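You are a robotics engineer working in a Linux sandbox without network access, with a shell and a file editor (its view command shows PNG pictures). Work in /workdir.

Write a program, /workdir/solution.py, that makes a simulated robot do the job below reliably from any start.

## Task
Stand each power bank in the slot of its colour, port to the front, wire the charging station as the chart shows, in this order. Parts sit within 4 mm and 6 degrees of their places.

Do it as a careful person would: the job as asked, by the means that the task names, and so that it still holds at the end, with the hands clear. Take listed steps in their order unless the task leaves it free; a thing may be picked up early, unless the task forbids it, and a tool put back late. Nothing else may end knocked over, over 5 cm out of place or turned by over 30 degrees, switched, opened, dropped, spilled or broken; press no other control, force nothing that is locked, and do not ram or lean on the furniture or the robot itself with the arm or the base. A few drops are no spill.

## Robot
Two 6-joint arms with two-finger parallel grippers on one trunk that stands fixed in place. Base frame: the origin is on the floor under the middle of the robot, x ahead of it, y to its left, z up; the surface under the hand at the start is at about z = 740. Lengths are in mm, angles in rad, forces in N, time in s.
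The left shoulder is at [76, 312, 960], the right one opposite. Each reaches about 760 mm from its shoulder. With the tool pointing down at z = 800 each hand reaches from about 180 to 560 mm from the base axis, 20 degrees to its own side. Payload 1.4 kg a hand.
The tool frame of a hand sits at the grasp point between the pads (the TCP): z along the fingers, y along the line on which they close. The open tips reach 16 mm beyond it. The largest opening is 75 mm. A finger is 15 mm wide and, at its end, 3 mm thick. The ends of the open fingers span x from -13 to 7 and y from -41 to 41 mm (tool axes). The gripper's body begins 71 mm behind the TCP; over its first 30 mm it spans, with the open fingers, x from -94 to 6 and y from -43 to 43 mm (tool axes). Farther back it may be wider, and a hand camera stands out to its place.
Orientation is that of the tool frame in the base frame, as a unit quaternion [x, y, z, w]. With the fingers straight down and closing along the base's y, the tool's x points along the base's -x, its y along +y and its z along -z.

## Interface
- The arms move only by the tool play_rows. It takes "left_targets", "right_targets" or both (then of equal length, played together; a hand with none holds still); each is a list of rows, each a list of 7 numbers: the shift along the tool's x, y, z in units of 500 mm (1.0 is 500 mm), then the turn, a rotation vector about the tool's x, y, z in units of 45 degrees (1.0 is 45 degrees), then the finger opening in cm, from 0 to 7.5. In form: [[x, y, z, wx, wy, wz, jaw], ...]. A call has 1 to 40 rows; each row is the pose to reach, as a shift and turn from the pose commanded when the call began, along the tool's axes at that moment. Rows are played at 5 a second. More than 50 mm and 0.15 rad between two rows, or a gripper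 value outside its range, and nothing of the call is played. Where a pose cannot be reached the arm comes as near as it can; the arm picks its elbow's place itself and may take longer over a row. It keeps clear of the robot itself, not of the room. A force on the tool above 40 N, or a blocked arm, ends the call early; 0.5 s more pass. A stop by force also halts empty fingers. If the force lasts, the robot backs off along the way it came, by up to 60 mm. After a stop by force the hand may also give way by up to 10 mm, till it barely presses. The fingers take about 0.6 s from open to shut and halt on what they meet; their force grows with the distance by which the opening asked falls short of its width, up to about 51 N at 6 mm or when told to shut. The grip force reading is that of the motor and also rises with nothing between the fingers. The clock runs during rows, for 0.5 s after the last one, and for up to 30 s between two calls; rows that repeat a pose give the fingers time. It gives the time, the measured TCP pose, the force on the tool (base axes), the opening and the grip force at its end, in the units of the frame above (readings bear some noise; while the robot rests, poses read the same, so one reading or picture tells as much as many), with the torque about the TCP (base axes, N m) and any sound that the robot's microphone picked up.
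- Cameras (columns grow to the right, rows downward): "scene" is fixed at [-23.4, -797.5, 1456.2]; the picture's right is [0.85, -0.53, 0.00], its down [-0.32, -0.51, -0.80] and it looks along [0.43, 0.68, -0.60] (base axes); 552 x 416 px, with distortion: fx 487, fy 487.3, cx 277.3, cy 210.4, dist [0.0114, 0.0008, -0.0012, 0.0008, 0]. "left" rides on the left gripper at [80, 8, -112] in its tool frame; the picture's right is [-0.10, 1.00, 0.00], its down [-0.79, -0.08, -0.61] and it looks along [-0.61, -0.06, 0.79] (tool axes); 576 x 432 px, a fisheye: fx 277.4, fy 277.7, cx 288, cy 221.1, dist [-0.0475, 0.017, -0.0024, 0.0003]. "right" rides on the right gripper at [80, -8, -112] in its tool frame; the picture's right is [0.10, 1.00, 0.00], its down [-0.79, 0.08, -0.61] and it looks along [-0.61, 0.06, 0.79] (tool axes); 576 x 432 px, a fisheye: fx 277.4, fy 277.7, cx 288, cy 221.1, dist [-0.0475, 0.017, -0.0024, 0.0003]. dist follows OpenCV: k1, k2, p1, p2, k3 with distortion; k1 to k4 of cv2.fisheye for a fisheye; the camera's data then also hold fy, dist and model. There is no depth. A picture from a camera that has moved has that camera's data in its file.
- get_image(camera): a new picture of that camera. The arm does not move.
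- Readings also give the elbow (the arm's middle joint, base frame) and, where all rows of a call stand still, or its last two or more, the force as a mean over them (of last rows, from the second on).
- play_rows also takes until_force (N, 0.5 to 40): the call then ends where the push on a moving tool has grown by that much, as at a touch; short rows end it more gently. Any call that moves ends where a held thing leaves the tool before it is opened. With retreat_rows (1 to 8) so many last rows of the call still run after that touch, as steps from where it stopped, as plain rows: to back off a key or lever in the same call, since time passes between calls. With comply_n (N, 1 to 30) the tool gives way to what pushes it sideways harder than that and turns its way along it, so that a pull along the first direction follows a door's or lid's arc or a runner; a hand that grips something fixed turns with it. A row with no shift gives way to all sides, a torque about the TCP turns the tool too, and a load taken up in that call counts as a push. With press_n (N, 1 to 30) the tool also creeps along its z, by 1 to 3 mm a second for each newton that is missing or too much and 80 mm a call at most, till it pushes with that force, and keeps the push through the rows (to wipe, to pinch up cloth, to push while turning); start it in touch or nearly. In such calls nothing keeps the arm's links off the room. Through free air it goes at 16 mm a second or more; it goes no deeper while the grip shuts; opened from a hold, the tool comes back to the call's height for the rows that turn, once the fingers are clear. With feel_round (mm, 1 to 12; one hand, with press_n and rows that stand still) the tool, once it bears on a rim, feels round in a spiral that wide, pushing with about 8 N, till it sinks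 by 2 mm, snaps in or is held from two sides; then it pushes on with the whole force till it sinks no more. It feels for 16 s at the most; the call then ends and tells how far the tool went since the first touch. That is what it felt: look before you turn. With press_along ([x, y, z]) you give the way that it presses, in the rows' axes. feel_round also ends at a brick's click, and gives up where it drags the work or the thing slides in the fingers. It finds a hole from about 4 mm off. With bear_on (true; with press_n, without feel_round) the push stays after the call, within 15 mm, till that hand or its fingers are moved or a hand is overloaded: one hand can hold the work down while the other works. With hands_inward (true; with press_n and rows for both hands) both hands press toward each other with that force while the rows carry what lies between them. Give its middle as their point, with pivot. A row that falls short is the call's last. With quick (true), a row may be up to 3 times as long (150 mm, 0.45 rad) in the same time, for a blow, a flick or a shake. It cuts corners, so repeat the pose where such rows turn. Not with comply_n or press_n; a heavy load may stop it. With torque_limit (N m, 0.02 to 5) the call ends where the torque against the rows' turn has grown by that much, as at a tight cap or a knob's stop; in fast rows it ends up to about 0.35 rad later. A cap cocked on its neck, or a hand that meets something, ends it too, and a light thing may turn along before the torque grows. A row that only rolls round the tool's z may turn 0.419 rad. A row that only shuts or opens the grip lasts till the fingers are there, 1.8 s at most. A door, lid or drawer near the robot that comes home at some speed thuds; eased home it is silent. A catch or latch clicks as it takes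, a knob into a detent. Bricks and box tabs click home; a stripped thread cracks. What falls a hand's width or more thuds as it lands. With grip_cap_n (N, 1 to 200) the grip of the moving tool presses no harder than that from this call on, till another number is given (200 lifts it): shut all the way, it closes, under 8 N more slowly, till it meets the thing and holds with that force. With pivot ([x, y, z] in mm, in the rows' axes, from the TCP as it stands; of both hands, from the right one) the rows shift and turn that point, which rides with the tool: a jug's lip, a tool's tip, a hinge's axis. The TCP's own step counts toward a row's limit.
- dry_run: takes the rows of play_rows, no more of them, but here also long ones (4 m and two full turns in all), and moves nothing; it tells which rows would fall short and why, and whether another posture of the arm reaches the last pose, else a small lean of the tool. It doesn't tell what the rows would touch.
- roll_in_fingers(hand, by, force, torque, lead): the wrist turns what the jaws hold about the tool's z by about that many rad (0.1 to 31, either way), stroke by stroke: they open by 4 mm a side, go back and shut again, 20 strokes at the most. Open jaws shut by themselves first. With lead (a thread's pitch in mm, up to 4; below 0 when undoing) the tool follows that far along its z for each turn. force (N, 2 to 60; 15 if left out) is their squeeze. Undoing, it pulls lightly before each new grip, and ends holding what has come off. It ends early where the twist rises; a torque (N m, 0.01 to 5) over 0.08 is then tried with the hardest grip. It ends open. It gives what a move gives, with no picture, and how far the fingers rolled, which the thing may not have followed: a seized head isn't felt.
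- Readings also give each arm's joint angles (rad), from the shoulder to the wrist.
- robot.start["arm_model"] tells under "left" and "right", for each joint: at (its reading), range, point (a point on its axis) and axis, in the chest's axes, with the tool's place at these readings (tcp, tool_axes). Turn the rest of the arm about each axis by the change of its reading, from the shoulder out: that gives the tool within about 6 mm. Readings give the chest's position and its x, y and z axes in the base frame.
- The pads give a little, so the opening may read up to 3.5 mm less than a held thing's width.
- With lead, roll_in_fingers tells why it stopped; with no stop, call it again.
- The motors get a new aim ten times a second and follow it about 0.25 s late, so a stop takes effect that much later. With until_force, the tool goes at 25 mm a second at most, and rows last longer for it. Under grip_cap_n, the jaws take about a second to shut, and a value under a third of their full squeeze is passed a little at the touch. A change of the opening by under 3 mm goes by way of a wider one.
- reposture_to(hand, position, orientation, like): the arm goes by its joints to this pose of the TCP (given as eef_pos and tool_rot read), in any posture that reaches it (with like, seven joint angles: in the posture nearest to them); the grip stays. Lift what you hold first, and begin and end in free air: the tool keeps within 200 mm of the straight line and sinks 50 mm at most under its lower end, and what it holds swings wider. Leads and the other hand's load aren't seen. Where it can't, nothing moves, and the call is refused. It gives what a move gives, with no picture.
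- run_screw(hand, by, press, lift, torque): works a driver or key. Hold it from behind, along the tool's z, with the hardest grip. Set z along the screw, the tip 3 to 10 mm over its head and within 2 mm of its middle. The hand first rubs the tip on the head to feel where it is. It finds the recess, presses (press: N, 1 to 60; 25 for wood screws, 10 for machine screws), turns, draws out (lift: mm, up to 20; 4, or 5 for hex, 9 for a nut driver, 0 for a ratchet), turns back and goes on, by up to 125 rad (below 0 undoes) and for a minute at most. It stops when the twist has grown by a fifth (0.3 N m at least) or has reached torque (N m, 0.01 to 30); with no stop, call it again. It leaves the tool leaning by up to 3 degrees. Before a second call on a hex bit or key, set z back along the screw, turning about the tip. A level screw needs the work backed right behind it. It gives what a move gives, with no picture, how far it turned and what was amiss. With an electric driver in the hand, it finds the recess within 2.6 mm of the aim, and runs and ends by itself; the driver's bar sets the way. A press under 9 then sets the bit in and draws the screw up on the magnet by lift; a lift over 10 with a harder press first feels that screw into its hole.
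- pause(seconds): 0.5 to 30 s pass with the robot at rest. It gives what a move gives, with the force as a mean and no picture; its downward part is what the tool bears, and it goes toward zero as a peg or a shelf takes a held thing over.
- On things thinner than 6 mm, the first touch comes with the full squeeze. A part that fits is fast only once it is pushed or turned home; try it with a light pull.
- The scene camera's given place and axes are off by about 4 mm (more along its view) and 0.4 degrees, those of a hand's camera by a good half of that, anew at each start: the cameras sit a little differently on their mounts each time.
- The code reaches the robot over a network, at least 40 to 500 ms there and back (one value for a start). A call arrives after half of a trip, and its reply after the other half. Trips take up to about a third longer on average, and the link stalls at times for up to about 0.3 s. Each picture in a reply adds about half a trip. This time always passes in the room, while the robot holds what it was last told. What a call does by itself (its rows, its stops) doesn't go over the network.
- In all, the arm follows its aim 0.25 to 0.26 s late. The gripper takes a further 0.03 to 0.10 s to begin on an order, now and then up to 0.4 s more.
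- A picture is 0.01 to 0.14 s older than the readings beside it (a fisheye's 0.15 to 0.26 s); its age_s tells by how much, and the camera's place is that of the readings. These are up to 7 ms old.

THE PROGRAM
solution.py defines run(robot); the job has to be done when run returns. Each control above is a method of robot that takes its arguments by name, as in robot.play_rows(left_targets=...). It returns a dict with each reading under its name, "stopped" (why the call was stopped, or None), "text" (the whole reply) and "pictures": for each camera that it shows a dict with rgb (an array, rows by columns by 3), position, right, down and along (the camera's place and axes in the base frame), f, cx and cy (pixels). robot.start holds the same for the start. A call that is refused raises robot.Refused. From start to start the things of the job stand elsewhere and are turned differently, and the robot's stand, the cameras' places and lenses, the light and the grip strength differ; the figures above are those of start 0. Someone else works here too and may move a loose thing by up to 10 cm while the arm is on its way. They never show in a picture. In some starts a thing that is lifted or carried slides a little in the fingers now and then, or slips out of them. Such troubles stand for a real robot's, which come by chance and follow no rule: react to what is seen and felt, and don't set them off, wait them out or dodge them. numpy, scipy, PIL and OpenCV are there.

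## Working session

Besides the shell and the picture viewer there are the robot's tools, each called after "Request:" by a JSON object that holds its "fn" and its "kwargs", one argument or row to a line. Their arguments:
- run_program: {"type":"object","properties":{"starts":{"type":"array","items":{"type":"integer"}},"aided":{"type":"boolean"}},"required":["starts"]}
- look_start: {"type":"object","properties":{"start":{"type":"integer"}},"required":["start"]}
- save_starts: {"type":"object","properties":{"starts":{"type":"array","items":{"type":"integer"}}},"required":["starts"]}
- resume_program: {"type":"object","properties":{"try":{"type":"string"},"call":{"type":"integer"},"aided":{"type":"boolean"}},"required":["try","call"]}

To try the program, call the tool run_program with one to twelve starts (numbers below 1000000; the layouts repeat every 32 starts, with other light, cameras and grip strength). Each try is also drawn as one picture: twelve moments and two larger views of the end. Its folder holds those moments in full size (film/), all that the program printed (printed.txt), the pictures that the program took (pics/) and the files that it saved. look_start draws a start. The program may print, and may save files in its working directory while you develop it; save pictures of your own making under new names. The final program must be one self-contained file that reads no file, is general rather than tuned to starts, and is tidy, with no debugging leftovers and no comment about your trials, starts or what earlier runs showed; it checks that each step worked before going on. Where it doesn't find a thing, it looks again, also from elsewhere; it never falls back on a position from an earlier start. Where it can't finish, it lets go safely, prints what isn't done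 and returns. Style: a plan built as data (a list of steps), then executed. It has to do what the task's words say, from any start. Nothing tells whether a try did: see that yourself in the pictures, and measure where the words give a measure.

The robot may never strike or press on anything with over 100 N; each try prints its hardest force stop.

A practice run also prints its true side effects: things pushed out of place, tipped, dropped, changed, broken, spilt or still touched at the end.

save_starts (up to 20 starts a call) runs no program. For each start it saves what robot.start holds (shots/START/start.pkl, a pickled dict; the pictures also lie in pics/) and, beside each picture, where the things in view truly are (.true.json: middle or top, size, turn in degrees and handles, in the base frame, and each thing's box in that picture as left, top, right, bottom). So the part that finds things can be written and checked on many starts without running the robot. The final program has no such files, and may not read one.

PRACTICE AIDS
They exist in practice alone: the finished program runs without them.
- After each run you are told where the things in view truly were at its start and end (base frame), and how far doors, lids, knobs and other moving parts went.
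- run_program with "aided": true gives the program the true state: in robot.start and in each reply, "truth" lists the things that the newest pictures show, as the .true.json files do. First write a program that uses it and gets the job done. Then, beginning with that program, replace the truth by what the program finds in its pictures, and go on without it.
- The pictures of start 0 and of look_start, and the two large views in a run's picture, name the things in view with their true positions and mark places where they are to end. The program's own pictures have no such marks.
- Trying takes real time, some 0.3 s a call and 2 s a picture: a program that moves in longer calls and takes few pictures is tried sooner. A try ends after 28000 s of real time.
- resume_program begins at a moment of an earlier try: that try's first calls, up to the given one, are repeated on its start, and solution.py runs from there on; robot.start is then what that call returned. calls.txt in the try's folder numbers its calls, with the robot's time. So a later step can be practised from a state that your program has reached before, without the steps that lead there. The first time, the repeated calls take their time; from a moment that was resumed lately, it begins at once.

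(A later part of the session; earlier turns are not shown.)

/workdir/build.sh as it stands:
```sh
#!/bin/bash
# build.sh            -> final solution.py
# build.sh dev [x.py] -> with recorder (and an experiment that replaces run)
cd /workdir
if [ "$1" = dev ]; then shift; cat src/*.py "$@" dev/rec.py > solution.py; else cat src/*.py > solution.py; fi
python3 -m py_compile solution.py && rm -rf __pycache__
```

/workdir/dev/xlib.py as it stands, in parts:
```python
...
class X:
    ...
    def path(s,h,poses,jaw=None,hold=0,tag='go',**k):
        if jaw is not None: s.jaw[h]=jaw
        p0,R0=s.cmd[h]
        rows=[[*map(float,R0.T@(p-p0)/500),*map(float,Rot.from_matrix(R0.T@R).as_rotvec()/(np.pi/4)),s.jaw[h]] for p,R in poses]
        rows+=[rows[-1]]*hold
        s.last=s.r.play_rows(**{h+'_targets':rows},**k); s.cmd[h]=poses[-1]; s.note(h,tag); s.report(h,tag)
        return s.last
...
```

Request:
{"fn": "run_program", "kwargs": {
  "starts": [1000,1001,1002,1003,1004,1005,1006,1007,1008,1009,1010,1011],
  "aided": false
}}

```text
start 1000: the program ran to its end; ended at 680 s after 284 calls; force stops 0; side effects: none; picture: runs/027_start1000/film.png
truly, at the start (base frame, mm): power bank middle [461.0, 307.0, 768.0], turned -83.0 degrees; power bank middle [558.0, 411.0, 768.0], turned 5.0 degrees; power bank middle [480.0, 248.0, 768.0], turned -79.0 degrees; red lead middle [253.0, 197.0, 742.0]; large plug middle [267.0, 99.0, 744.0], turned -160.0 degrees; small plug middle [304.0, 113.0, 744.0], turned -160.0 degrees; green lead middle [318.0, -445.0, 742.0]; large plug middle [314.0, -346.0, 744.0], turned 14.0 degrees; small plug middle [275.0, -357.0, 744.0], turned 14.0 degrees; blue lead middle [659.0, 207.0, 742.0]; large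 plug middle [678.0, 109.0, 744.0], turned -158.0 degrees; small plug middle [714.0, 125.0, 744.0], turned -158.0 degrees; yellow lead middle [395.0, -488.0, 742.0]; large plug middle [417.0, -391.0, 744.0], turned -1.0 degrees; small plug middle [377.0, -392.0, 744.0], turned -1.0 degrees; black lead middle [525.0, -515.0, 742.0]
truly, at the end (base frame, mm): power bank middle [510.0, 157.0, 774.0], turned -90.0 degrees; power bank middle [509.0, 109.0, 774.0], turned -90.0 degrees; power bank middle [511.0, 62.0, 774.0], turned -90.0 degrees; red lead middle [361.0, 69.0, 756.0]; large plug middle [447.0, -14.0, 772.0], turned -90.0 degrees; small plug middle [446.0, 157.0, 774.0], turned -89.0 degrees; green lead middle [359.0, 30.0, 757.0]; large plug middle [447.0, -52.0, 772.0], turned -90.0 degrees; small plug middle [445.0, 109.0, 774.0], turned -90.0 degrees; blue lead middle [359.0, -17.0, 755.0]; large plug middle [447.0, -90.0, 772.0], turned -90.0 degrees; small plug middle [447.0, 62.0, 774.0], turned -90.0 degrees; yellow lead middle [415.0, -201.0, 753.0]; large plug middle [447.0, -128.0, 772.0], turned -90.0 degrees; small plug middle [446.0, -255.0, 772.0], turned -90.0 degrees; black lead middle [378.0, -262.0, 752.0]

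start 1001: the program ran to its end; ended at 691 s after 284 calls; force stops 0; side effects: none; picture: runs/027_start1001/film.png
truly, at the start (base frame, mm): power bank middle [485.0, 406.0, 768.0], turned -81.0 degrees; power bank middle [496.0, 549.0, 768.0], turned -112.0 degrees; power bank middle [390.0, 232.0, 768.0], turned -71.0 degrees; red lead middle [402.0, 426.0, 742.0]; large plug middle [404.0, 327.0, 744.0], turned -167.0 degrees; small plug middle [443.0, 337.0, 744.0], turned -167.0 degrees; green lead middle [298.0, -396.0, 742.0]; large plug middle [367.0, -326.0, 744.0], turned -33.0 degrees; small plug middle [333.0, -305.0, 744.0], turned -33.0 degrees; blue lead middle [597.0, 414.0, 742.0]; large plug middle [610.0, 315.0, 744.0], turned -161.0 degrees; small plug middle [647.0, 329.0, 744.0], turned -161.0 degrees; yellow lead middle [500.0, -417.0, 742.0]; large plug middle [488.0, -318.0, 744.0], turned 18.0 degrees; small plug middle [451.0, -331.0, 744.0], turned 18.0 degrees; black lead middle [609.0, -461.0, 742.0]
truly, at the end (base frame, mm): power bank middle [511.0, 258.0, 774.0], turned -89.0 degrees; power bank middle [511.0, 210.0, 774.0], turned -90.0 degrees; power bank middle [510.0, 162.0, 774.0], turned -90.0 degrees; red lead middle [361.0, 171.0, 756.0]; large plug middle [447.0, 86.0, 772.0], turned -90.0 degrees; small plug middle [447.0, 257.0, 773.0], turned -89.0 degrees; green lead middle [360.0, 131.0, 757.0]; large plug middle [447.0, 48.0, 772.0], turned -90.0 degrees; small plug middle [446.0, 210.0, 774.0], turned -90.0 degrees; blue lead middle [359.0, 82.0, 755.0]; large plug middle [447.0, 10.0, 772.0], turned -90.0 degrees; small plug middle [446.0, 161.0, 774.0], turned -90.0 degrees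; yellow lead middle [415.0, -100.0, 753.0]; large plug middle [447.0, -28.0, 772.0], turned -90.0 degrees; small plug middle [446.0, -155.0, 772.0], turned -90.0 degrees; black lead middle [364.0, -155.0, 753.0]

start 1002: the program ran to its end; ended at 716 s after 307 calls; force stops 0; side effects: none; picture: runs/027_start1002/film.png
truly, at the start (base frame, mm): power bank middle [470.0, 447.0, 768.0], turned -84.0 degrees; power bank middle [515.0, 533.0, 768.0], turned -110.0 degrees; power bank middle [481.0, 355.0, 768.0], turned -90.0 degrees; red lead middle [268.0, 368.0, 742.0]; large plug middle [311.0, 278.0, 744.0], turned -143.0 degrees; small plug middle [342.0, 304.0, 744.0], turned -143.0 degrees; green lead middle [428.0, -318.0, 742.0]; large plug middle [408.0, -218.0, 744.0], turned 33.0 degrees; small plug middle [375.0, -241.0, 744.0], turned 33.0 degrees; blue lead middle [712.0, 439.0, 742.0]; large plug middle [701.0, 340.0, 744.0], turned -175.0 degrees; small plug middle [740.0, 345.0, 744.0], turned -175.0 degrees; yellow lead middle [490.0, -370.0, 742.0]; large plug middle [493.0, -271.0, 744.0], turned 10.0 degrees; small plug middle [454.0, -279.0, 744.0], turned 10.0 degrees; black lead middle [609.0, -366.0, 742.0]
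truly, at the end (base frame, mm): power bank middle [511.0, 308.0, 774.0], turned -89.0 degrees; power bank middle [510.0, 260.0, 774.0], turned -90.0 degrees; power bank middle [511.0, 212.0, 774.0], turned -90.0 degrees; red lead middle [361.0, 220.0, 757.0]; large plug middle [447.0, 136.0, 772.0], turned -90.0 degrees; green lead middle [360.0, 185.0, 758.0]; large plug middle [447.0, 98.0, 772.0], turned -90.0 degrees; small plug middle [446.0, 260.0, 774.0], turned -90.0 degrees; blue lead middle [359.0, 132.0, 755.0]; large plug middle [447.0, 60.0, 772.0], turned -90.0 degrees; small plug middle [446.0, 211.0, 774.0], turned -90.0 degrees; yellow lead middle [415.0, -53.0, 753.0]; large plug middle [447.0, 22.0, 772.0], turned -90.0 degrees; small plug middle [446.0, -105.0, 772.0], turned -90.0 degrees; black lead middle [364.0, -105.0, 754.0]; round plug middle [447.0, -202.0, 772.0], turned -90.0 degrees

start 1003: the program ran to its end; ended at 815 s after 307 calls; force stops 1, the hardest at 40 N; side effects: none; picture: runs/027_start1003/film.png
truly, at the start (base frame, mm): power bank middle [461.0, 466.0, 768.0], turned 108.0 degrees; power bank middle [526.0, 575.0, 768.0], turned 133.0 degrees; power bank middle [477.0, 347.0, 768.0], turned -91.0 degrees; red lead middle [363.0, 503.0, 742.0]; large plug middle [334.0, 408.0, 744.0], turned 175.0 degrees; small plug middle [374.0, 406.0, 744.0], turned 175.0 degrees; green lead middle [287.0, -295.0, 742.0]; large plug middle [350.0, -218.0, 744.0], turned -28.0 degrees; small plug middle [314.0, -200.0, 744.0], turned -28.0 degrees; blue lead middle [564.0, 475.0, 742.0]; large plug middle [575.0, 376.0, 744.0], turned -162.0 degrees; small plug middle [613.0, 390.0, 744.0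], turned -162.0 degrees; yellow lead middle [453.0, -380.0, 742.0]; large plug middle [493.0, -289.0, 744.0], turned -13.0 degrees; small plug middle [454.0, -281.0, 744.0], turned -13.0 degrees; black lead middle [614.0, -414.0, 742.0]
truly, at the end (base frame, mm): power bank middle [511.0, 307.0, 774.0], turned -90.0 degrees; power bank middle [511.0, 260.0, 774.0], turned -89.0 degrees; power bank middle [511.0, 212.0, 774.0], turned -89.0 degrees; red lead middle [361.0, 220.0, 756.0]; large plug middle [447.0, 136.0, 772.0], turned -90.0 degrees; small plug middle [447.0, 307.0, 774.0], turned -89.0 degrees; green lead middle [360.0, 174.0, 755.0]; large plug middle [447.0, 98.0, 772.0], turned -90.0 degrees; small plug middle [446.0, 259.0, 774.0], turned -89.0 degrees; blue lead middle [359.0, 130.0, 755.0]; large plug middle [447.0, 60.0, 772.0], turned -90.0 degrees; small plug middle [446.0, 211.0, 774.0], turned -89.0 degrees; yellow lead middle [416.0, -55.0, 753.0]; large plug middle [447.0, 22.0, 772.0], turned -90.0 degrees; small plug middle [446.0, -105.0, 772.0], turned -90.0 degrees; black lead middle [363.0, -105.0, 754.0]
Trouble: stopped in row 1 (right hand): the force on the tool passed its limit at 40 N (the readings are from after the stop); the commanded pose is now the measured one.

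start 1004: the program ran to its end; ended at 699 s after 291 calls; force stops 0; side effects: none; picture: runs/027_start1004/film.png
truly, at the start (base frame, mm): power bank middle [500.0, 345.0, 768.0], turned -79.0 degrees; power bank middle [474.0, 412.0, 768.0], turned -84.0 degrees; power bank middle [474.0, 290.0, 768.0], turned -82.0 degrees; red lead middle [331.0, 251.0, 742.0]; large plug middle [279.0, 166.0, 744.0], turned 160.0 degrees; small plug middle [317.0, 153.0, 744.0], turned 160.0 degrees; green lead middle [396.0, -353.0, 742.0]; large plug middle [410.0, -254.0, 744.0], turned 3.0 degrees; small plug middle [370.0, -258.0, 744.0], turned 3.0 degrees; blue lead middle [621.0, 361.0, 742.0]; large plug middle [642.0, 263.0, 744.0], turned -156.0 degrees; small plug middle [678.0, 281.0, 744.0], turned -156.0 degrees; yellow lead middle [473.0, -423.0, 743.0]; large plug middle [437.0, -330.0, 744.0], turned 33.0 degrees; small plug middle [403.0, -353.0, 745.0], turned 34.0 degrees; black lead middle [715.0, -426.0, 742.0]
truly, at the end (base frame, mm): power bank middle [511.0, 208.0, 774.0], turned -89.0 degrees; power bank middle [510.0, 160.0, 774.0], turned -89.0 degrees; power bank middle [511.0, 112.0, 774.0], turned -89.0 degrees; red lead middle [361.0, 120.0, 757.0]; large plug middle [447.0, 36.0, 772.0], turned -90.0 degrees; small plug middle [447.0, 207.0, 774.0], turned -89.0 degrees; green lead middle [360.0, 77.0, 755.0]; large plug middle [447.0, -2.0, 772.0], turned -90.0 degrees; small plug middle [446.0, 159.0, 774.0], turned -89.0 degrees; blue lead middle [375.0, 0.0, 763.0]; large plug middle [447.0, -40.0, 772.0], turned -90.0 degrees; small plug middle [447.0, 111.0, 774.0], turned -88.0 degrees; yellow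 lead middle [378.0, -117.0, 757.0]; large plug middle [447.0, -78.0, 772.0], turned -90.0 degrees; small plug middle [446.0, -205.0, 772.0], turned -90.0 degrees; black lead middle [363.0, -207.0, 755.0]

start 1005: the program ran to its end; ended at 702 s after 309 calls; force stops 0; side effects: none; picture: runs/027_start1005/film.png
truly, at the start (base frame, mm): power bank middle [531.0, 463.0, 768.0], turned -78.0 degrees; power bank middle [574.0, 592.0, 768.0], turned -139.0 degrees; power bank middle [404.0, 249.0, 768.0], turned 88.0 degrees; red lead middle [371.0, 427.0, 742.0]; large plug middle [375.0, 327.0, 744.0], turned -166.0 degrees; small plug middle [414.0, 338.0, 744.0], turned -166.0 degrees; green lead middle [391.0, -322.0, 742.0]; large plug middle [468.0, -259.0, 744.0], turned -39.0 degrees; small plug middle [436.0, -235.0, 744.0], turned -39.0 degrees; blue lead middle [707.0, 474.0, 742.0]; large plug middle [704.0, 374.0, 744.0], turned -170.0 degrees; yellow lead middle [542.0, -374.0, 742.0]; large plug middle [565.0, -278.0, 744.0], turned -2.0 degrees; small plug middle [525.0, -278.0, 744.0], turned -2.0 degrees; black lead middle [764.0, -362.0, 742.0]; round plug middle [762.0, -263.0, 745.0], turned 13.0 degrees
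truly, at the end (base frame, mm): power bank middle [561.0, 308.0, 774.0], turned -89.0 degrees; power bank middle [560.0, 260.0, 774.0], turned -90.0 degrees; power bank middle [561.0, 212.0, 774.0], turned -90.0 degrees; red lead middle [411.0, 220.0, 756.0]; large plug middle [497.0, 136.0, 772.0], turned -90.0 degrees; small plug middle [497.0, 307.0, 774.0], turned -89.0 degrees; green lead middle [409.0, 181.0, 757.0]; large plug middle [497.0, 98.0, 772.0], turned -90.0 degrees; small plug middle [496.0, 260.0, 774.0], turned -90.0 degrees; blue lead middle [409.0, 132.0, 755.0]; large plug middle [497.0, 60.0, 772.0], turned -90.0 degrees; small plug middle [497.0, 211.0, 774.0], turned -89.0 degrees; yellow lead middle [465.0, -53.0, 753.0]; large plug middle [497.0, 22.0, 772.0], turned -90.0 degrees; small plug middle [496.0, -105.0, 772.0], turned -90.0 degrees; black lead middle [414.0, -105.0, 754.0]

start 1006: the program ran to its end; ended at 812 s after 322 calls; force stops 0; side effects: none; picture: runs/027_start1006/film.png
truly, at the start (base frame, mm): power bank middle [477.0, 391.0, 768.0], turned -102.0 degrees; power bank middle [486.0, 482.0, 768.0], turned 159.0 degrees; power bank middle [496.0, 320.0, 768.0], turned -102.0 degrees; red lead middle [312.0, 409.0, 742.0]; large plug middle [290.0, 312.0, 744.0], turned 179.0 degrees; small plug middle [330.0, 312.0, 744.0], turned 179.0 degrees; green lead middle [372.0, -304.0, 742.0]; large plug middle [337.0, -211.0, 744.0], turned 32.0 degrees; small plug middle [304.0, -233.0, 744.0], turned 32.0 degrees; blue lead middle [602.0, 403.0, 742.0]; large plug middle [637.0, 310.0, 744.0], turned -148.0 degrees; small plug middle [670.0, 332.0, 744.0], turned -148.0 degrees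; yellow lead middle [454.0, -345.0, 742.0]; large plug middle [432.0, -248.0, 744.0], turned 24.0 degrees; small plug middle [396.0, -265.0, 744.0], turned 24.0 degrees; black lead middle [666.0, -452.0, 742.0]
truly, at the end (base frame, mm): power bank middle [511.0, 258.0, 774.0], turned -89.0 degrees; power bank middle [511.0, 210.0, 774.0], turned -90.0 degrees; power bank middle [511.0, 162.0, 774.0], turned -90.0 degrees; red lead middle [361.0, 169.0, 757.0]; large plug middle [447.0, 86.0, 772.0], turned -90.0 degrees; small plug middle [447.0, 257.0, 774.0], turned -89.0 degrees; green lead middle [359.0, 130.0, 758.0]; large plug middle [447.0, 48.0, 772.0], turned -90.0 degrees; small plug middle [446.0, 209.0, 774.0], turned -90.0 degrees; blue lead middle [359.0, 82.0, 755.0]; large plug middle [447.0, 10.0, 772.0], turned -90.0 degrees; small plug middle [447.0, 162.0, 774.0], turned -90.0 degrees; yellow lead middle [368.0, -92.0, 755.0]; large plug middle [447.0, -28.0, 772.0], turned -90.0 degrees; small plug middle [446.0, -155.0, 772.0], turned -90.0 degrees; black lead middle [378.0, -167.0, 754.0]

start 1007: the program ran to its end; ended at 639 s after 282 calls; force stops 0; side effects: none; picture: runs/027_start1007/film.png
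truly, at the start (base frame, mm): power bank middle [514.0, 355.0, 768.0], turned -88.0 degrees; power bank middle [468.0, 440.0, 768.0], turned 40.0 degrees; power bank middle [496.0, 281.0, 768.0], turned -93.0 degrees; red lead middle [309.0, 310.0, 742.0]; large plug middle [310.0, 211.0, 744.0], turned -168.0 degrees; small plug middle [349.0, 220.0, 744.0], turned -168.0 degrees; green lead middle [305.0, -415.0, 742.0]; large plug middle [367.0, -337.0, 744.0], turned -27.0 degrees; small plug middle [330.0, -320.0, 744.0], turned -27.0 degrees; blue lead middle [678.0, 334.0, 742.0]; large plug middle [639.0, 242.0, 744.0], turned 169.0 degrees; small plug middle [679.0, 236.0, 744.0], turned 169.0 degrees; yellow lead middle [462.0, -514.0, 742.0]; large plug middle [484.0, -418.0, 744.0], turned -2.0 degrees; small plug middle [444.0, -418.0, 744.0], turned -2.0 degrees; black lead middle [638.0, -476.0, 742.0]
truly, at the end (base frame, mm): power bank middle [511.0, 208.0, 774.0], turned -89.0 degrees; power bank middle [511.0, 159.0, 774.0], turned -90.0 degrees; power bank middle [510.0, 112.0, 774.0], turned -90.0 degrees; red lead middle [361.0, 119.0, 757.0]; large plug middle [447.0, 36.0, 772.0], turned -90.0 degrees; small plug middle [447.0, 207.0, 774.0], turned -89.0 degrees; green lead middle [360.0, 81.0, 757.0]; large plug middle [447.0, -2.0, 772.0], turned -90.0 degrees; small plug middle [447.0, 159.0, 774.0], turned -90.0 degrees; blue lead middle [358.0, 32.0, 755.0]; large plug middle [447.0, -40.0, 772.0], turned -90.0 degrees; small plug middle [446.0, 112.0, 774.0], turned -90.0 degrees; yellow lead middle [415.0, -152.0, 753.0]; large plug middle [447.0, -78.0, 772.0], turned -90.0 degrees; small plug middle [446.0, -205.0, 772.0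], turned -90.0 degrees; black lead middle [364.0, -205.0, 753.0]

start 1008: the program ran to its end; ended at 778 s after 361 calls; force stops 0; side effects: none; picture: runs/027_start1008/film.png
truly, at the start (base frame, mm): power bank middle [544.0, 492.0, 768.0], turned -84.0 degrees; power bank middle [536.0, 602.0, 768.0], turned 112.0 degrees; power bank middle [534.0, 422.0, 768.0], turned -82.0 degrees; red lead middle [421.0, 519.0, 742.0]; large plug middle [376.0, 430.0, 744.0], turned 165.0 degrees; small plug middle [415.0, 421.0, 744.0], turned 165.0 degrees; green lead middle [345.0, -251.0, 742.0]; large plug middle [418.0, -184.0, 744.0], turned -36.0 degrees; small plug middle [384.0, -161.0, 744.0], turned -36.0 degrees; blue lead middle [681.0, 505.0, 742.0]; large plug middle [667.0, 407.0, 744.0], turned -177.0 degrees; small plug middle [707.0, 410.0, 744.0], turned -177.0 degrees; yellow lead middle [488.0, -218.0, 742.0]; large plug middle [501.0, -120.0, 744.0], turned 4.0 degrees; small plug middle [461.0, -124.0, 744.0], turned 4.0 degrees; black lead middle [740.0, -288.0, 742.0]
truly, at the end (base frame, mm): power bank middle [560.0, 357.0, 774.0], turned -90.0 degrees; power bank middle [560.0, 310.0, 774.0], turned -90.0 degrees; power bank middle [561.0, 262.0, 774.0], turned -89.0 degrees; red lead middle [411.0, 270.0, 757.0]; large plug middle [496.0, 186.0, 772.0], turned -91.0 degrees; small plug middle [496.0, 357.0, 774.0], turned -90.0 degrees; green lead middle [409.0, 230.0, 758.0]; large plug middle [497.0, 148.0, 772.0], turned -90.0 degrees; small plug middle [496.0, 309.0, 774.0], turned -90.0 degrees; blue lead middle [409.0, 182.0, 756.0]; large plug middle [497.0, 110.0, 773.0], turned -91.0 degrees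; small plug middle [496.0, 261.0, 774.0], turned -89.0 degrees; yellow lead middle [418.0, 8.0, 756.0]; large plug middle [497.0, 72.0, 772.0], turned -90.0 degrees; small plug middle [496.0, -55.0, 772.0], turned -90.0 degrees; black lead middle [414.0, -55.0, 755.0]
Trouble: stopped in row 8 (left hand): the held thing left the tool; the commanded pose is now the measured one.
Trouble: stopped in row 9 (left hand): the held thing left the tool; the commanded pose is now the measured one.

start 1009: the program ran to its end; ended at 620 s after 277 calls; force stops 0; side effects: none; picture: runs/027_start1009/film.png
truly, at the start (base frame, mm): power bank middle [495.0, 428.0, 768.0], turned -91.0 degrees; power bank middle [455.0, 516.0, 768.0], turned -49.0 degrees; power bank middle [498.0, 367.0, 768.0], turned -98.0 degrees; red lead middle [369.0, 406.0, 742.0]; large plug middle [341.0, 310.0, 744.0], turned 176.0 degrees; small plug middle [381.0, 309.0, 744.0], turned 176.0 degrees; green lead middle [284.0, -305.0, 742.0]; large plug middle [355.0, -236.0, 744.0], turned -35.0 degrees; small plug middle [321.0, -215.0, 744.0], turned -35.0 degrees; blue lead middle [591.0, 507.0, 742.0]; large plug middle [597.0, 408.0, 744.0], turned -165.0 degrees; small plug middle [635.0, 419.0, 744.0], turned -165.0 degrees; yellow lead middle [476.0, -349.0, 742.0]; large plug middle [450.0, -253.0, 744.0], turned 27.0 degrees; small plug middle [415.0, -272.0, 744.0], turned 27.0 degrees; black lead middle [621.0, -406.0, 742.0]
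truly, at the end (base frame, mm): power bank middle [511.0, 308.0, 774.0], turned -89.0 degrees; power bank middle [511.0, 260.0, 774.0], turned -90.0 degrees; power bank middle [511.0, 212.0, 774.0], turned -90.0 degrees; red lead middle [361.0, 220.0, 757.0]; large plug middle [447.0, 136.0, 772.0], turned -90.0 degrees; small plug middle [446.0, 307.0, 774.0], turned -89.0 degrees; green lead middle [360.0, 181.0, 758.0]; large plug middle [447.0, 98.0, 772.0], turned -90.0 degrees; small plug middle [447.0, 260.0, 774.0], turned -90.0 degrees; blue lead middle [359.0, 132.0, 755.0]; large plug middle [447.0, 60.0, 772.0], turned -90.0 degrees; small plug middle [446.0, 211.0, 774.0], turned -89.0 degrees; yellow lead middle [415.0, -54.0, 753.0]; large plug middle [447.0, 22.0, 772.0], turned -90.0 degrees; small plug middle [446.0, -105.0, 772.0], turned -90.0 degrees; black lead middle [364.0, -105.0, 754.0]

start 1010: the program ran to its end; ended at 728 s after 318 calls; force stops 0; side effects: none; picture: runs/027_start1010/film.png
truly, at the start (base frame, mm): power bank middle [515.0, 395.0, 768.0], turned -92.0 degrees; power bank middle [537.0, 447.0, 768.0], turned -86.0 degrees; power bank middle [549.0, 332.0, 768.0], turned -82.0 degrees; red lead middle [416.0, 360.0, 742.0]; large plug middle [429.0, 262.0, 744.0], turned -161.0 degrees; small plug middle [466.0, 276.0, 744.0], turned -161.0 degrees; green lead middle [486.0, -305.0, 744.0]; large plug middle [487.0, -208.0, 744.0], turned 6.0 degrees; small plug middle [447.0, -213.0, 744.0], turned 6.0 degrees; blue lead middle [681.0, 370.0, 742.0]; large plug middle [644.0, 277.0, 744.0], turned 170.0 degrees; small plug middle [684.0, 271.0, 744.0], turned 170.0 degrees;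 yellow lead middle [511.0, -371.0, 742.0]; large plug middle [486.0, -275.0, 744.0], turned 26.0 degrees; small plug middle [450.0, -293.0, 744.0], turned 26.0 degrees; black lead middle [730.0, -396.0, 742.0]
truly, at the end (base frame, mm): power bank middle [561.0, 258.0, 774.0], turned -89.0 degrees; power bank middle [561.0, 210.0, 774.0], turned -90.0 degrees; power bank middle [561.0, 162.0, 774.0], turned -90.0 degrees; red lead middle [411.0, 170.0, 756.0]; large plug middle [497.0, 86.0, 772.0], turned -90.0 degrees; green lead middle [410.0, 125.0, 756.0]; large plug middle [497.0, 48.0, 772.0], turned -90.0 degrees; blue lead middle [409.0, 81.0, 755.0]; large plug middle [497.0, 10.0, 772.0], turned -90.0 degrees; small plug middle [497.0, 161.0, 773.0], turned -89.0 degrees; yellow lead middle [462.0, -103.0, 752.0]; large plug middle [496.0, -28.0, 772.0], turned -89.0 degrees; small plug middle [496.0, -155.0, 772.0], turned -90.0 degrees; black lead middle [414.0, -155.0, 753.0]; round plug middle [497.0, -252.0, 772.0], turned -90.0 degrees; round plug middle [497.0, -66.0, 772.0], turned -90.0 degrees

start 1011: the program ran to its end; ended at 1006 s after 381 calls; force stops 7, the hardest at 40 N; side effects: none; picture: runs/027_start1011/film.png
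truly, at the start (base frame, mm): power bank middle [539.0, 336.0, 768.0], turned -84.0 degrees; power bank middle [569.0, 462.0, 768.0], turned 15.0 degrees; power bank middle [550.0, 279.0, 768.0], turned -87.0 degrees; red lead middle [358.0, 352.0, 742.0]; large plug middle [375.0, 254.0, 744.0], turned -158.0 degrees; small plug middle [411.0, 270.0, 744.0], turned -158.0 degrees; green lead middle [441.0, -475.0, 743.0]; large plug middle [392.0, -388.0, 745.0], turned 43.0 degrees; small plug middle [361.0, -417.0, 744.0], turned 38.0 degrees; blue lead middle [654.0, 339.0, 742.0]; large plug middle [662.0, 240.0, 744.0], turned -163.0 degrees; small plug middle [700.0, 252.0, 744.0], turned -163.0 degrees; yellow lead middle [450.0, -408.0, 742.0]; large plug middle [494.0, -320.0, 744.0], turned -13.0 degrees; small plug middle [455.0, -309.0, 744.0], turned -15.0 degrees; black lead middle [697.0, -496.0, 742.0]
truly, at the end (base frame, mm): power bank middle [561.0, 208.0, 774.0], turned -89.0 degrees; power bank middle [560.0, 160.0, 774.0], turned -89.0 degrees; power bank middle [561.0, 112.0, 774.0], turned -90.0 degrees; red lead middle [412.0, 120.0, 756.0]; large plug middle [497.0, 36.0, 772.0], turned -90.0 degrees; small plug middle [497.0, 207.0, 774.0], turned -89.0 degrees; green lead middle [427.0, 82.0, 761.0]; large plug middle [497.0, -2.0, 772.0], turned 90.0 degrees; small plug middle [496.0, 159.0, 774.0], turned 90.0 degrees; blue lead middle [409.0, 32.0, 755.0]; large plug middle [497.0, -40.0, 772.0], turned -90.0 degrees; small plug middle [496.0, 111.0, 774.0], turned -90.0 degrees; yellow lead middle [418.0, -142.0, 755.0]; large plug middle [497.0, -78.0, 772.0], turned -90.0 degrees; small plug middle [496.0, -205.0, 772.0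], turned -90.0 degrees; black lead middle [428.0, -214.0, 754.0]
Trouble: stopped in row 1 (right hand): the force on the tool passed its limit at 40 N (the readings are from after the stop); the commanded pose is now the measured one.
Trouble: stopped in row 18 (right hand): the force on the tool passed its limit at 40 N (the readings are from after the stop); the commanded pose is now the measured one.
Trouble: stopped in row 5 (right hand): the force on the tool passed its limit at 40 N (the readings are from after the stop); the commanded pose is now the measured one.
Trouble: stopped in row 5 (right hand): the force on the tool passed its limit at 40 N (the readings are from after the stop); the commanded pose is now the measured one.
The black round plug is let go where it is: stopped in row 4 (right hand): the force on the tool passed its limit at 40 N (the readings are from after the stop); the commanded pose is now the measured one.
```

```bash
cd /workdir && ls runs/027_start1011 runs/027_start1011/film; ls runs/027_start1011/pics | wc -l; cat runs/027_start1011/printed.txt; grep -n -i "stop\|thud\|pop" runs/027_start1011/calls.txt | head -40; head -5 runs/027_start1011/calls.txt
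```

```text
runs/027_start1011:
calls.txt
film
film.png
pics
printed.txt
solution.py

runs/027_start1011/film:
00_0s.png
01_39s.png
02_78s.png
03_115s.png
04_170s.png
05_247s.png
06_308s.png
07_427s.png
08_589s.png
09_734s.png
10_858s.png
11_1006s.png
194
Trouble: stopped in row 1 (right hand): the force on the tool passed its limit at 40 N (the readings are from after the stop); the commanded pose is now the measured one.
Trouble: stopped in row 18 (right hand): the force on the tool passed its limit at 40 N (the readings are from after the stop); the commanded pose is now the measured one.
Trouble: stopped in row 5 (right hand): the force on the tool passed its limit at 40 N (the readings are from after the stop); the commanded pose is now the measured one.
Trouble: stopped in row 5 (right hand): the force on the tool passed its limit at 40 N (the readings are from after the stop); the commanded pose is now the measured one.
The black round plug is let go where it is: stopped in row 4 (right hand): the force on the tool passed its limit at 40 N (the readings are from after the stop); the commanded pose is now the measured one.
1 1.5 s reposture_to
2 3.0 s reposture_to
3 7.8 s play_rows
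4 8.2 s get_image
5 13.1 s play_rows
```

View /workdir/runs/027_start1011/film.png

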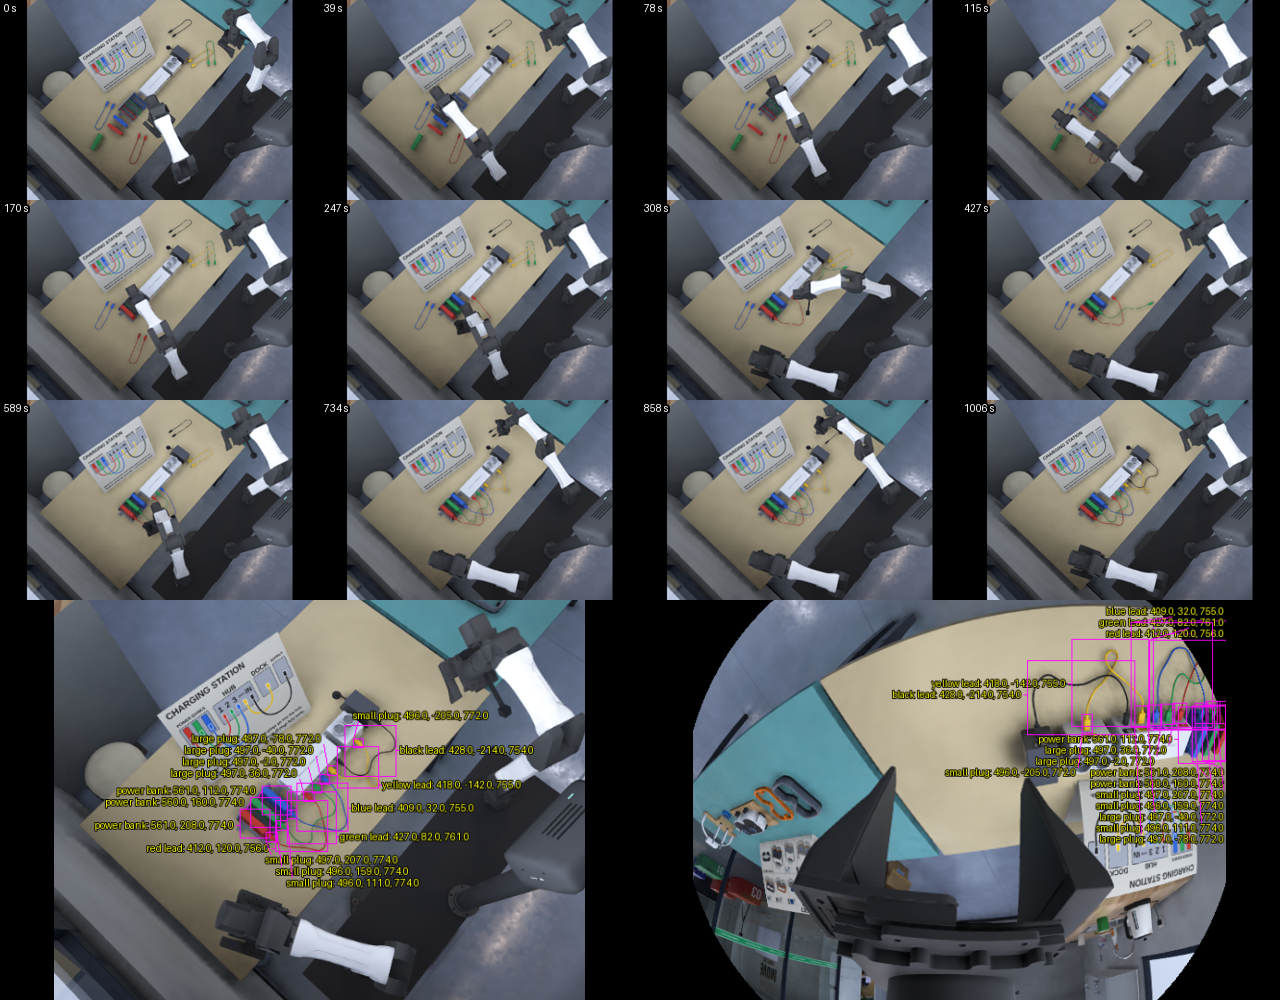

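```bash
cd /workdir && grep -n "reposture" runs/027_start1011/calls.txt; sed -n 280,345p runs/027_start1011/calls.txt | tr '\n' ';'; echo; ls runs/027_start1011/pics | tail -70 | tr '\n' ' '; cat dev/lg.sh; cat dev/rec.py | head -120
```

```text
1:1 1.5 s reposture_to
2:2 3.0 s reposture_to
276:276 743.3 s reposture_to
277:277 744.8 s reposture_to
285:285 763.4 s reposture_to
286:286 764.6 s reposture_to
301:301 801.7 s reposture_to
302:302 802.9 s reposture_to
304:304 808.4 s reposture_to
305:305 809.7 s reposture_to
314:314 832.7 s reposture_to
315:315 833.8 s reposture_to
318:318 838.3 s reposture_to
319:319 839.5 s reposture_to
376:376 991.9 s reposture_to
377:377 993.1 s reposture_to
280 751.5 s play_rows;281 752.0 s get_image;282 756.8 s play_rows;283 757.3 s get_image;284 762.2 s play_rows;285 763.4 s reposture_to;286 764.6 s reposture_to;287 768.2 s play_rows;288 768.6 s get_image;289 772.4 s play_rows;290 772.8 s get_image;291 776.5 s play_rows;292 777.0 s get_image;293 780.9 s play_rows;294 786.2 s play_rows;295 788.1 s play_rows;296 792.7 s play_rows;297 793.3 s get_image;298 797.9 s play_rows;299 798.5 s get_image;300 800.6 s play_rows;301 801.7 s reposture_to;302 802.9 s reposture_to;303 807.3 s play_rows;304 808.4 s reposture_to;305 809.7 s reposture_to;306 813.8 s play_rows;307 814.3 s get_image;308 820.9 s play_rows;309 821.3 s get_image;310 825.6 s play_rows;311 827.2 s play_rows;312 829.7 s play_rows;313 831.5 s play_rows;314 832.7 s reposture_to;315 833.8 s reposture_to;316 835.3 s play_rows;317 837.2 s play_rows;318 838.3 s reposture_to;319 839.5 s reposture_to;320 841.1 s play_rows;321 846.0 s play_rows;322 846.5 s get_image;323 850.6 s play_rows;324 851.0 s get_image;325 853.8 s play_rows;326 854.3 s get_image;327 858.2 s play_rows;328 862.4 s play_rows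;329 863.9 s play_rows;330 866.1 s play_rows;331 874.0 s play_rows;332 881.0 s play_rows;333 885.6 s play_rows;334 886.1 s get_image;335 890.7 s play_rows;336 891.2 s get_image;337 894.4 s play_rows;338 898.0 s play_rows;339 902.0 s play_rows;340 903.3 s play_rows;341 904.9 s play_rows;342 907.0 s play_rows;343 911.5 s play_rows;344 912.0 s get_image;345 917.5 s play_rows;
299_right.json 299_right.png 305_right.json 305_right.png 307_right.json 307_right.png 314_right.json 314_right.png 316_right.json 316_right.png 318_right.json 318_right.png 321_right.json 321_right.png 323_right.json 323_right.png 329_right.json 329_right.png 331_right.json 331_right.png 333_right.json 333_right.png 338_right.json 338_right.png 341_right.json 341_right.png 343_right.json 343_right.png 348_right.json 348_right.png 350_right.json 350_right.png 359_right.json 359_right.png 361_right.json 361_right.png 374_right.json 374_right.png 376_right.json 376_right.png 378_right.json 378_right.png 387_right.json 387_right.png 389_right.json 389_right.png 398_right.json 398_right.png 400_right.json 400_right.png 405_right.json 405_right.png 407_right.json 407_right.png 416_left.json 416_left.png 418_left.json 418_left.png 420_left.json 420_left.png 423_right.json 423_right.png 425_right.json 425_right.png 427_right.json 427_right.png 429_right.json 429_right.png 434_right.json 434_right.png #!/bin/bash
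# lg.sh RUN START from to
f=$(ls -d /workdir/runs/$(printf %03d $1)_start$2)/log.txt
awk -v a=${3:-0} -v b=${4:-99999} '$1+0>=a && $1+0<=b' $f | sed -E 's/ +/ /g; s/ p-?0\.0 r-?0\.0//; s/\[ /[/g; s/ st True//; s/\.0([],])/\1/g; s/ tilt(0|90) z\[740, 7[0-9]+\]//' | cut -c1-${5:-170}


# ======== DEV recorder
import pickle as _pk, time as _tm, traceback as _tb, os as _os
np.set_printoptions(precision=2,suppress=True,linewidth=200)
_S={'n':0,'t':0,'log':None,'truth':None}
def log(*a):
    if _S['log']: print(f"{_S['n']:4d} {_S['t']:5.0f}",*a,file=_S['log'],flush=True)
class _Rec:
    def __init__(s,robot):
        s._r=robot; s.start=robot.start; s.Refused=robot.Refused; s.n=0; s.f=open('rec.pkl','wb'); s._w(('start',{},robot.start))
    def _w(s,x):
        n,k,r=x
        if isinstance(r,dict) and r.get('pictures'):
            r=dict(r); r['pictures']={c:{**p,'rgb':cv2.imencode('.png',np.asarray(p['rgb']))[1]} for c,p in r['pictures'].items()}
        _pk.dump((n,k,r),s.f); s.f.flush()
    def __getattr__(s,name):
        def call(**k):
            s.n+=1; _S['n']=s.n
            if s.n>_S.get('cap',640): raise RuntimeError('dev cap')
            try: r=getattr(s._r,name)(**k)
            except s.Refused as e:
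                s._w((name,k,'refused: '+str(e))); log('REFUSED',name,e); raise
            s._w((name,k,r)); _note(name,r)
            return r
        return call
def _note(name,r):
    _S['t']=r.get('time',_S['t'])
    if name=='get_image': _S['truth']=r.get('truth')
    if r.get('stopped'): log('STOPPED',r['stopped'])
    if r.get('heard'): log('HEARD',r['heard'])
    if name!='dry_run':
        for l in r.get('text','').split('\n'):
            if 'short' in l: log('SHORT',l[:250])
def show(T): return 'None' if T is None else f'{T[:3,3].round(1)} h{heading(T)/DEG:.1f} p{-np.arcsin(np.clip(T[2,0],-1,1))/DEG:.1f} r{np.arctan2(T[2,1],T[2,2])/DEG:.1f}'
def showtool(T): return f'{apply(T,FINGERTIP).round(1)} yaw{np.arctan2(-T[0,1],T[1,1])/DEG:.0f} lean{np.arctan2(-T[2,0],-T[2,2])*-1/DEG:.0f} roll{np.arcsin(T[2,1])/DEG:.0f}'
def tru(t):
    T=[x for x in _S['truth'] or [] if ('bank' if t.is_bank else 'plug') in x['name']]
    if not T or t.pose is None: return ''
    x=min(T,key=lambda x:np.linalg.norm(x['centre']-t.pose[:3,3]))
    if np.linalg.norm(x['centre']-t.pose[:3,3])>45: return '| no truth'
    return f"| true {x['name'][:5]} {x['centre']} h{(x['yaw']+270)%360-180:.0f} tilt{x['tilt']} z{x['foot_top_z']}"
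def _wrap(cls,name,before=None,after=None):
    f=getattr(cls,name,None)
    if f is None: return
    def g(s,*a,**k):
        try:
            if before: before(s,*a,**k)
        except Exception as e: log('LOGERR',name,repr(e))
        try: r=f(s,*a,**k)
        except Trouble as e:
            if not getattr(e,'said',0): log('TROUBLE in',name,':',e); e.said=1
            raise
        try:
            if after: after(s,r,*a,**k)
        except Exception as e: log('LOGERR',name,repr(e))
        return r
    setattr(cls,name,g)
_D=np.array([1,1,1,1/DEG,1/DEG,1/DEG])
def _fit(s,r,*a,**k): _S['fit']=r
def _lf(): return f"fit {_S['fit'].share:.2f}/{_S['fit'].found:.0f}"
_fs=fit_shape
def fit_shape(*a,**k):
    r=_fs(*a,**k); _S['fit']=r; return r
_wrap(Worker,'__init__',after=lambda s,r,*a:_S.update(w=s))
_wrap(Arm,'stroke',after=lambda s,r,*a:s.held and not s.held.is_bank and _S.update(raw=_S['w'].tip_place(s).round(1)))
def _look(s,v,arm):
    _pk.dump((_S['n'],dict(camera=v.camera,tool=arm.tool,W=s.station,opening=arm.opening,hold=arm.hold if arm.held else None,held=arm.held and (arm.held.kind,arm.held.ink,arm.held.port),hand=arm.hand,clear=np.packbits(v.picture.clear),st=v.station is not None)),_S['views']); _S['views'].flush()
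_wrap(Worker,'look',after=_look)
def L(s,T): return show(inv(s.station)@T) if T is not None else 'None'
_wrap(Worker,'survey',after=lambda s,r:[log('station',show(s.station),'chart',show(s.chart))]+[log('  ',t,L(s,t.pose),round(t.range) if t.pose is not None else '',t.port_seen or '') for t in s.things()])
_wrap(Worker,'sight_station',after=lambda s,r,arm,v:_S.update(st=r))
_wrap(Worker,'stand',lambda s,b:log('=== stand',b)); _wrap(Worker,'connect',lambda s,p:log('=== connect',p[0],p[0].port))
_wrap(Worker,'look_from',after=lambda s,r,poses,p,*a,**k:log('look',s.local(p).round()[:2],s.active.hand if r else 'NO VIEW','st',_S.get('st')))
_wrap(Worker,'look_for_port',after=lambda s,r,b:log('look_for_port',b.port_seen,L(s,b.pose),tru(b)))
_wrap(Worker,'find',after=lambda s,r,*a,**k:[log('found',t,L(s,t.pose),round(t.range),'turn',round(s.turn_home(t,t.pose)/DEG),tru(t)) for t in r])
_wrap(Worker,'see_again',after=lambda s,r,v,t:log('see_again',r,L(s,t.pose),_lf(),'st',_S.get('st'),tru(t)))
_wrap(Worker,'close_on',lambda s,arm,t,g:log('close_on',arm.hand,t,showtool(upright(t)[0]@g.tool),'open',round(g.opening),'cost',round(g.cost,1)),lambda s,r,arm,t,*a:log('NO GRIP') if not r else log('holding',arm.opening,'hold',show(inv(pose(FINGERTIP,tool_axes(0,0)))@arm.hold)))
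_wrap(Arm,'stroke',after=lambda s,r,goal,way,*a:log('  stroke miss',(apply(s.tool,FINGERTIP)-apply(goal,FINGERTIP)).round(1),'F',s.reading('contact_force')))
_wrap(Arm,'rub',after=lambda s,r,goal,*a:log('  rub miss',(apply(s.tool,FINGERTIP)-apply(goal,FINGERTIP)).round(1),'F',s.reading('contact_force')))
_wrap(Arm,'grip',after=lambda s,r,jaw,*a:jaw==0 and log('  shut',s.opening))
_wrap(Worker,'see_held',lambda s,arm,v:_S.update(hold=arm.hold),lambda s,r,arm,v:log('see_held',r,_lf(),'change',(offset(_S['hold'],arm.hold)*_D).round(1),'open',arm.opening,'st',_S.get('st')))
_wrap(Worker,'resting_place',after=lambda s,r,arm:log('rest',arm.held,L(s,r@arm.hold),showtool(r)))
_wrap(Worker,'way_to_rake',after=lambda s,r,p:log('rake',p,r[0].hand,showtool(pose(axes=r[1])),'hook',r[2],'step',r[3].round()))
_wrap(Worker,'lay',lambda s,arm,tool,side:log('lay',side))
_wrap(Worker,'lose',lambda s,t,p:log('lose',t,s.local(p).round()[:2]))
_wrap(Worker,'release',lambda s,arm,*a:log('release',arm.held,L(s,arm.tool@arm.hold)))
_wrap(Worker,'see_port',after=lambda s,r,v,b:log('see_port',b,r,np.array(spot_port(v,b.ink,s.slot(b)) or ()),'st',_S.get('st'),tru(b)))
_wrap(Worker,'see_gap',after=lambda s,r,v,p:log('see_gap',p.port,r and round(r,1),'st',_S.get('st')))
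_wrap(Worker,'drive_home',lambda s,arm:log('  TOUCH',arm.held.kind,arm.held.port,_S.get('raw'),s.tip_place(arm)[2].round(1)),lambda s,r,arm:log('  AFTER',r,s.tip_place(arm)))
for _n in('take','fetch','push_in','move','rake','set_down'): _wrap(Worker,_n)
_wrap(Worker,'press_home',lambda s,p:log('press_home',p))
_wrap(Worker,'recover',lambda s:log('recover'))
_run=run
def run(robot):
    t=_tm.process_time(); _S['log']=open('log.txt','w'); _S['views']=open('views.pkl','wb')
    try: _run(_Rec(robot))
    except Exception: print(_tb.format_exc()[-700:]); log(_tb.format_exc())
    log('cpu',round(_tm.process_time()-t))
def restore(robot,cls=None):
    d=_pk.load(open('/workdir/v/snap.pkl','rb')); robot.start={**d['last'],**robot.start}; w=Worker(robot); T=w.things()
    w.bearings.state,w.bearings.covariance=d['b']; w.station_known=w.surveyed=True; w.active=w.arms.get(d['active']); w.bare=d['bare']; w.chart=d['chart']; w.tangled=d['tangled']; w.last_places={T[i]:p for i,p in d['last_places'].items()}
    for t,x in zip(T,d['things']): t.__dict__.update(x)
    for h,x in d['arms'].items(): w.arms[h].__dict__.update(x); w.arms[h].held=None if x['held'] is None else T[x['held']]
    return w
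def sound(r): return [l for l in r['text'].split('\n') if not l.startswith(('left_','right_','chest','time','left joints','right joints'))]
```

```bash
cd /workdir && ls runs/027_start1011/pics/*.png | tail -42 | head -22 | xargs -n1 basename | tr '\n' ' '; python3 - <<'E'
import glob,cv2,numpy as np,os
fs=sorted(glob.glob('runs/027_start1011/pics/*.png'))
sel=[f for f in fs if 312<=int(os.path.basename(f)[:3])<=378]
ims=[]
for f in sel[:16]:
    im=cv2.resize(cv2.imread(f),None,fx=.7,fy=.7,interpolation=cv2.INTER_AREA); cv2.putText(im,os.path.basename(f),(5,15),0,.5,(0,255,255),1); ims.append(im)
while len(ims)%4: ims.append(ims[0]*0)
cv2.imwrite('v/a.png',np.vstack([np.hstack(ims[i:i+4]) for i in range(0,len(ims),4)]))
E
sed -n 262,280p runs/027_start1011/calls.txt | tr '\n' ';'; sed -n 355,381p runs/027_start1011/calls.txt | tr '\n' ';'
```

```text
265_left.png 267_left.png 276_right.png 278_right.png 283_right.png 285_right.png 297_right.png 299_right.png 305_right.png 307_right.png 314_right.png 316_right.png 318_right.png 321_right.png 323_right.png 329_right.png 331_right.png 333_right.png 338_right.png 341_right.png 343_right.png 348_right.png 262 711.1 s play_rows;263 713.3 s play_rows;264 717.1 s play_rows;265 717.5 s get_image;266 721.9 s play_rows;267 722.3 s get_image;268 727.6 s play_rows;269 728.0 s get_image;270 733.5 s play_rows;271 734.0 s get_image;272 736.5 s play_rows;273 736.9 s get_image;274 740.9 s play_rows;275 742.2 s play_rows;276 743.3 s reposture_to;277 744.8 s reposture_to;278 747.7 s play_rows;279 748.1 s get_image;280 751.5 s play_rows;355 942.2 s play_rows;356 943.5 s play_rows;357 945.1 s play_rows;358 947.2 s play_rows;359 951.4 s play_rows;360 956.4 s play_rows;361 956.8 s get_image;362 960.2 s play_rows;363 960.7 s get_image;364 963.9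 s play_rows;365 964.3 s get_image;366 969.8 s play_rows;367 975.0 s play_rows;368 975.7 s get_image;369 978.3 s play_rows;370 978.7 s get_image;371 982.4 s play_rows;372 982.8 s get_image;373 988.0 s play_rows;374 988.5 s get_image;375 990.8 s play_rows;376 991.9 s reposture_to;377 993.1 s reposture_to;378 998.2 s play_rows;379 998.6 s get_image;380 1001.1 s play_rows;381 1005.7 s play_rows;
```

View /workdir/v/a.png

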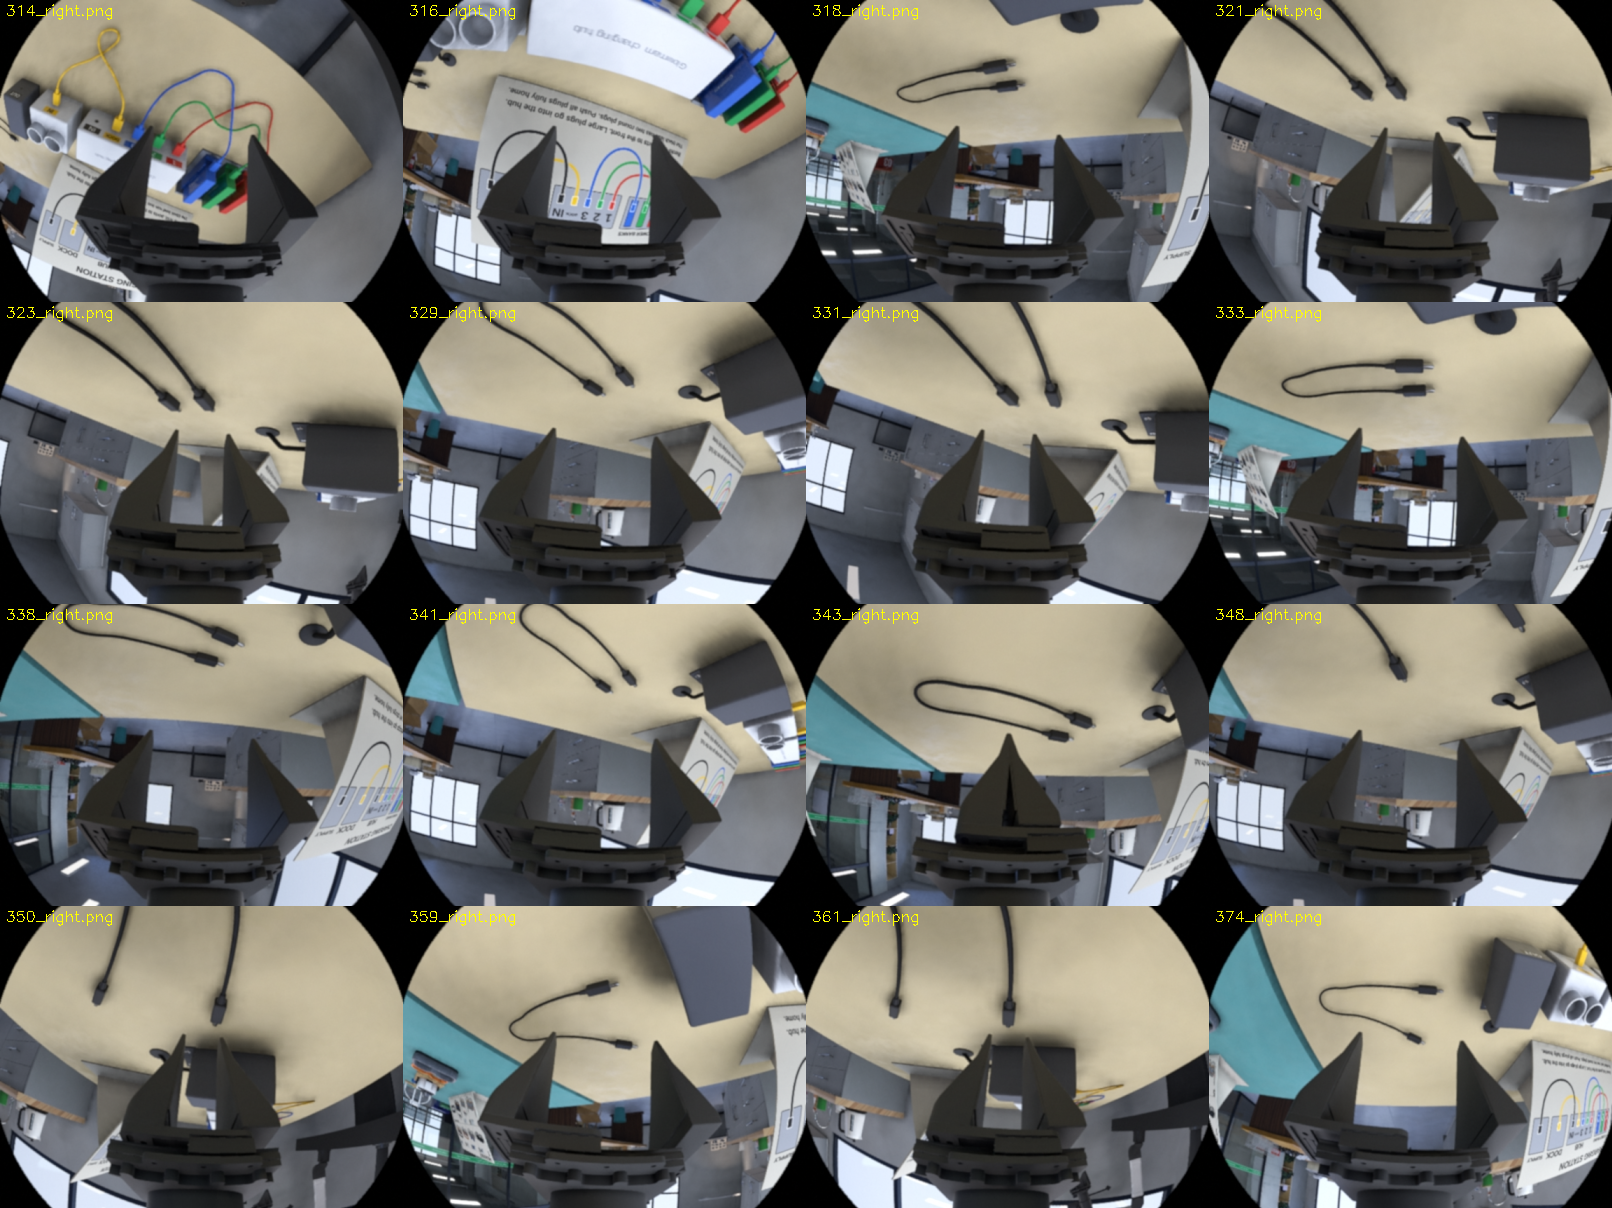

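```bash
cd /workdir && ./build.sh dev
```

```text
(no output)
```

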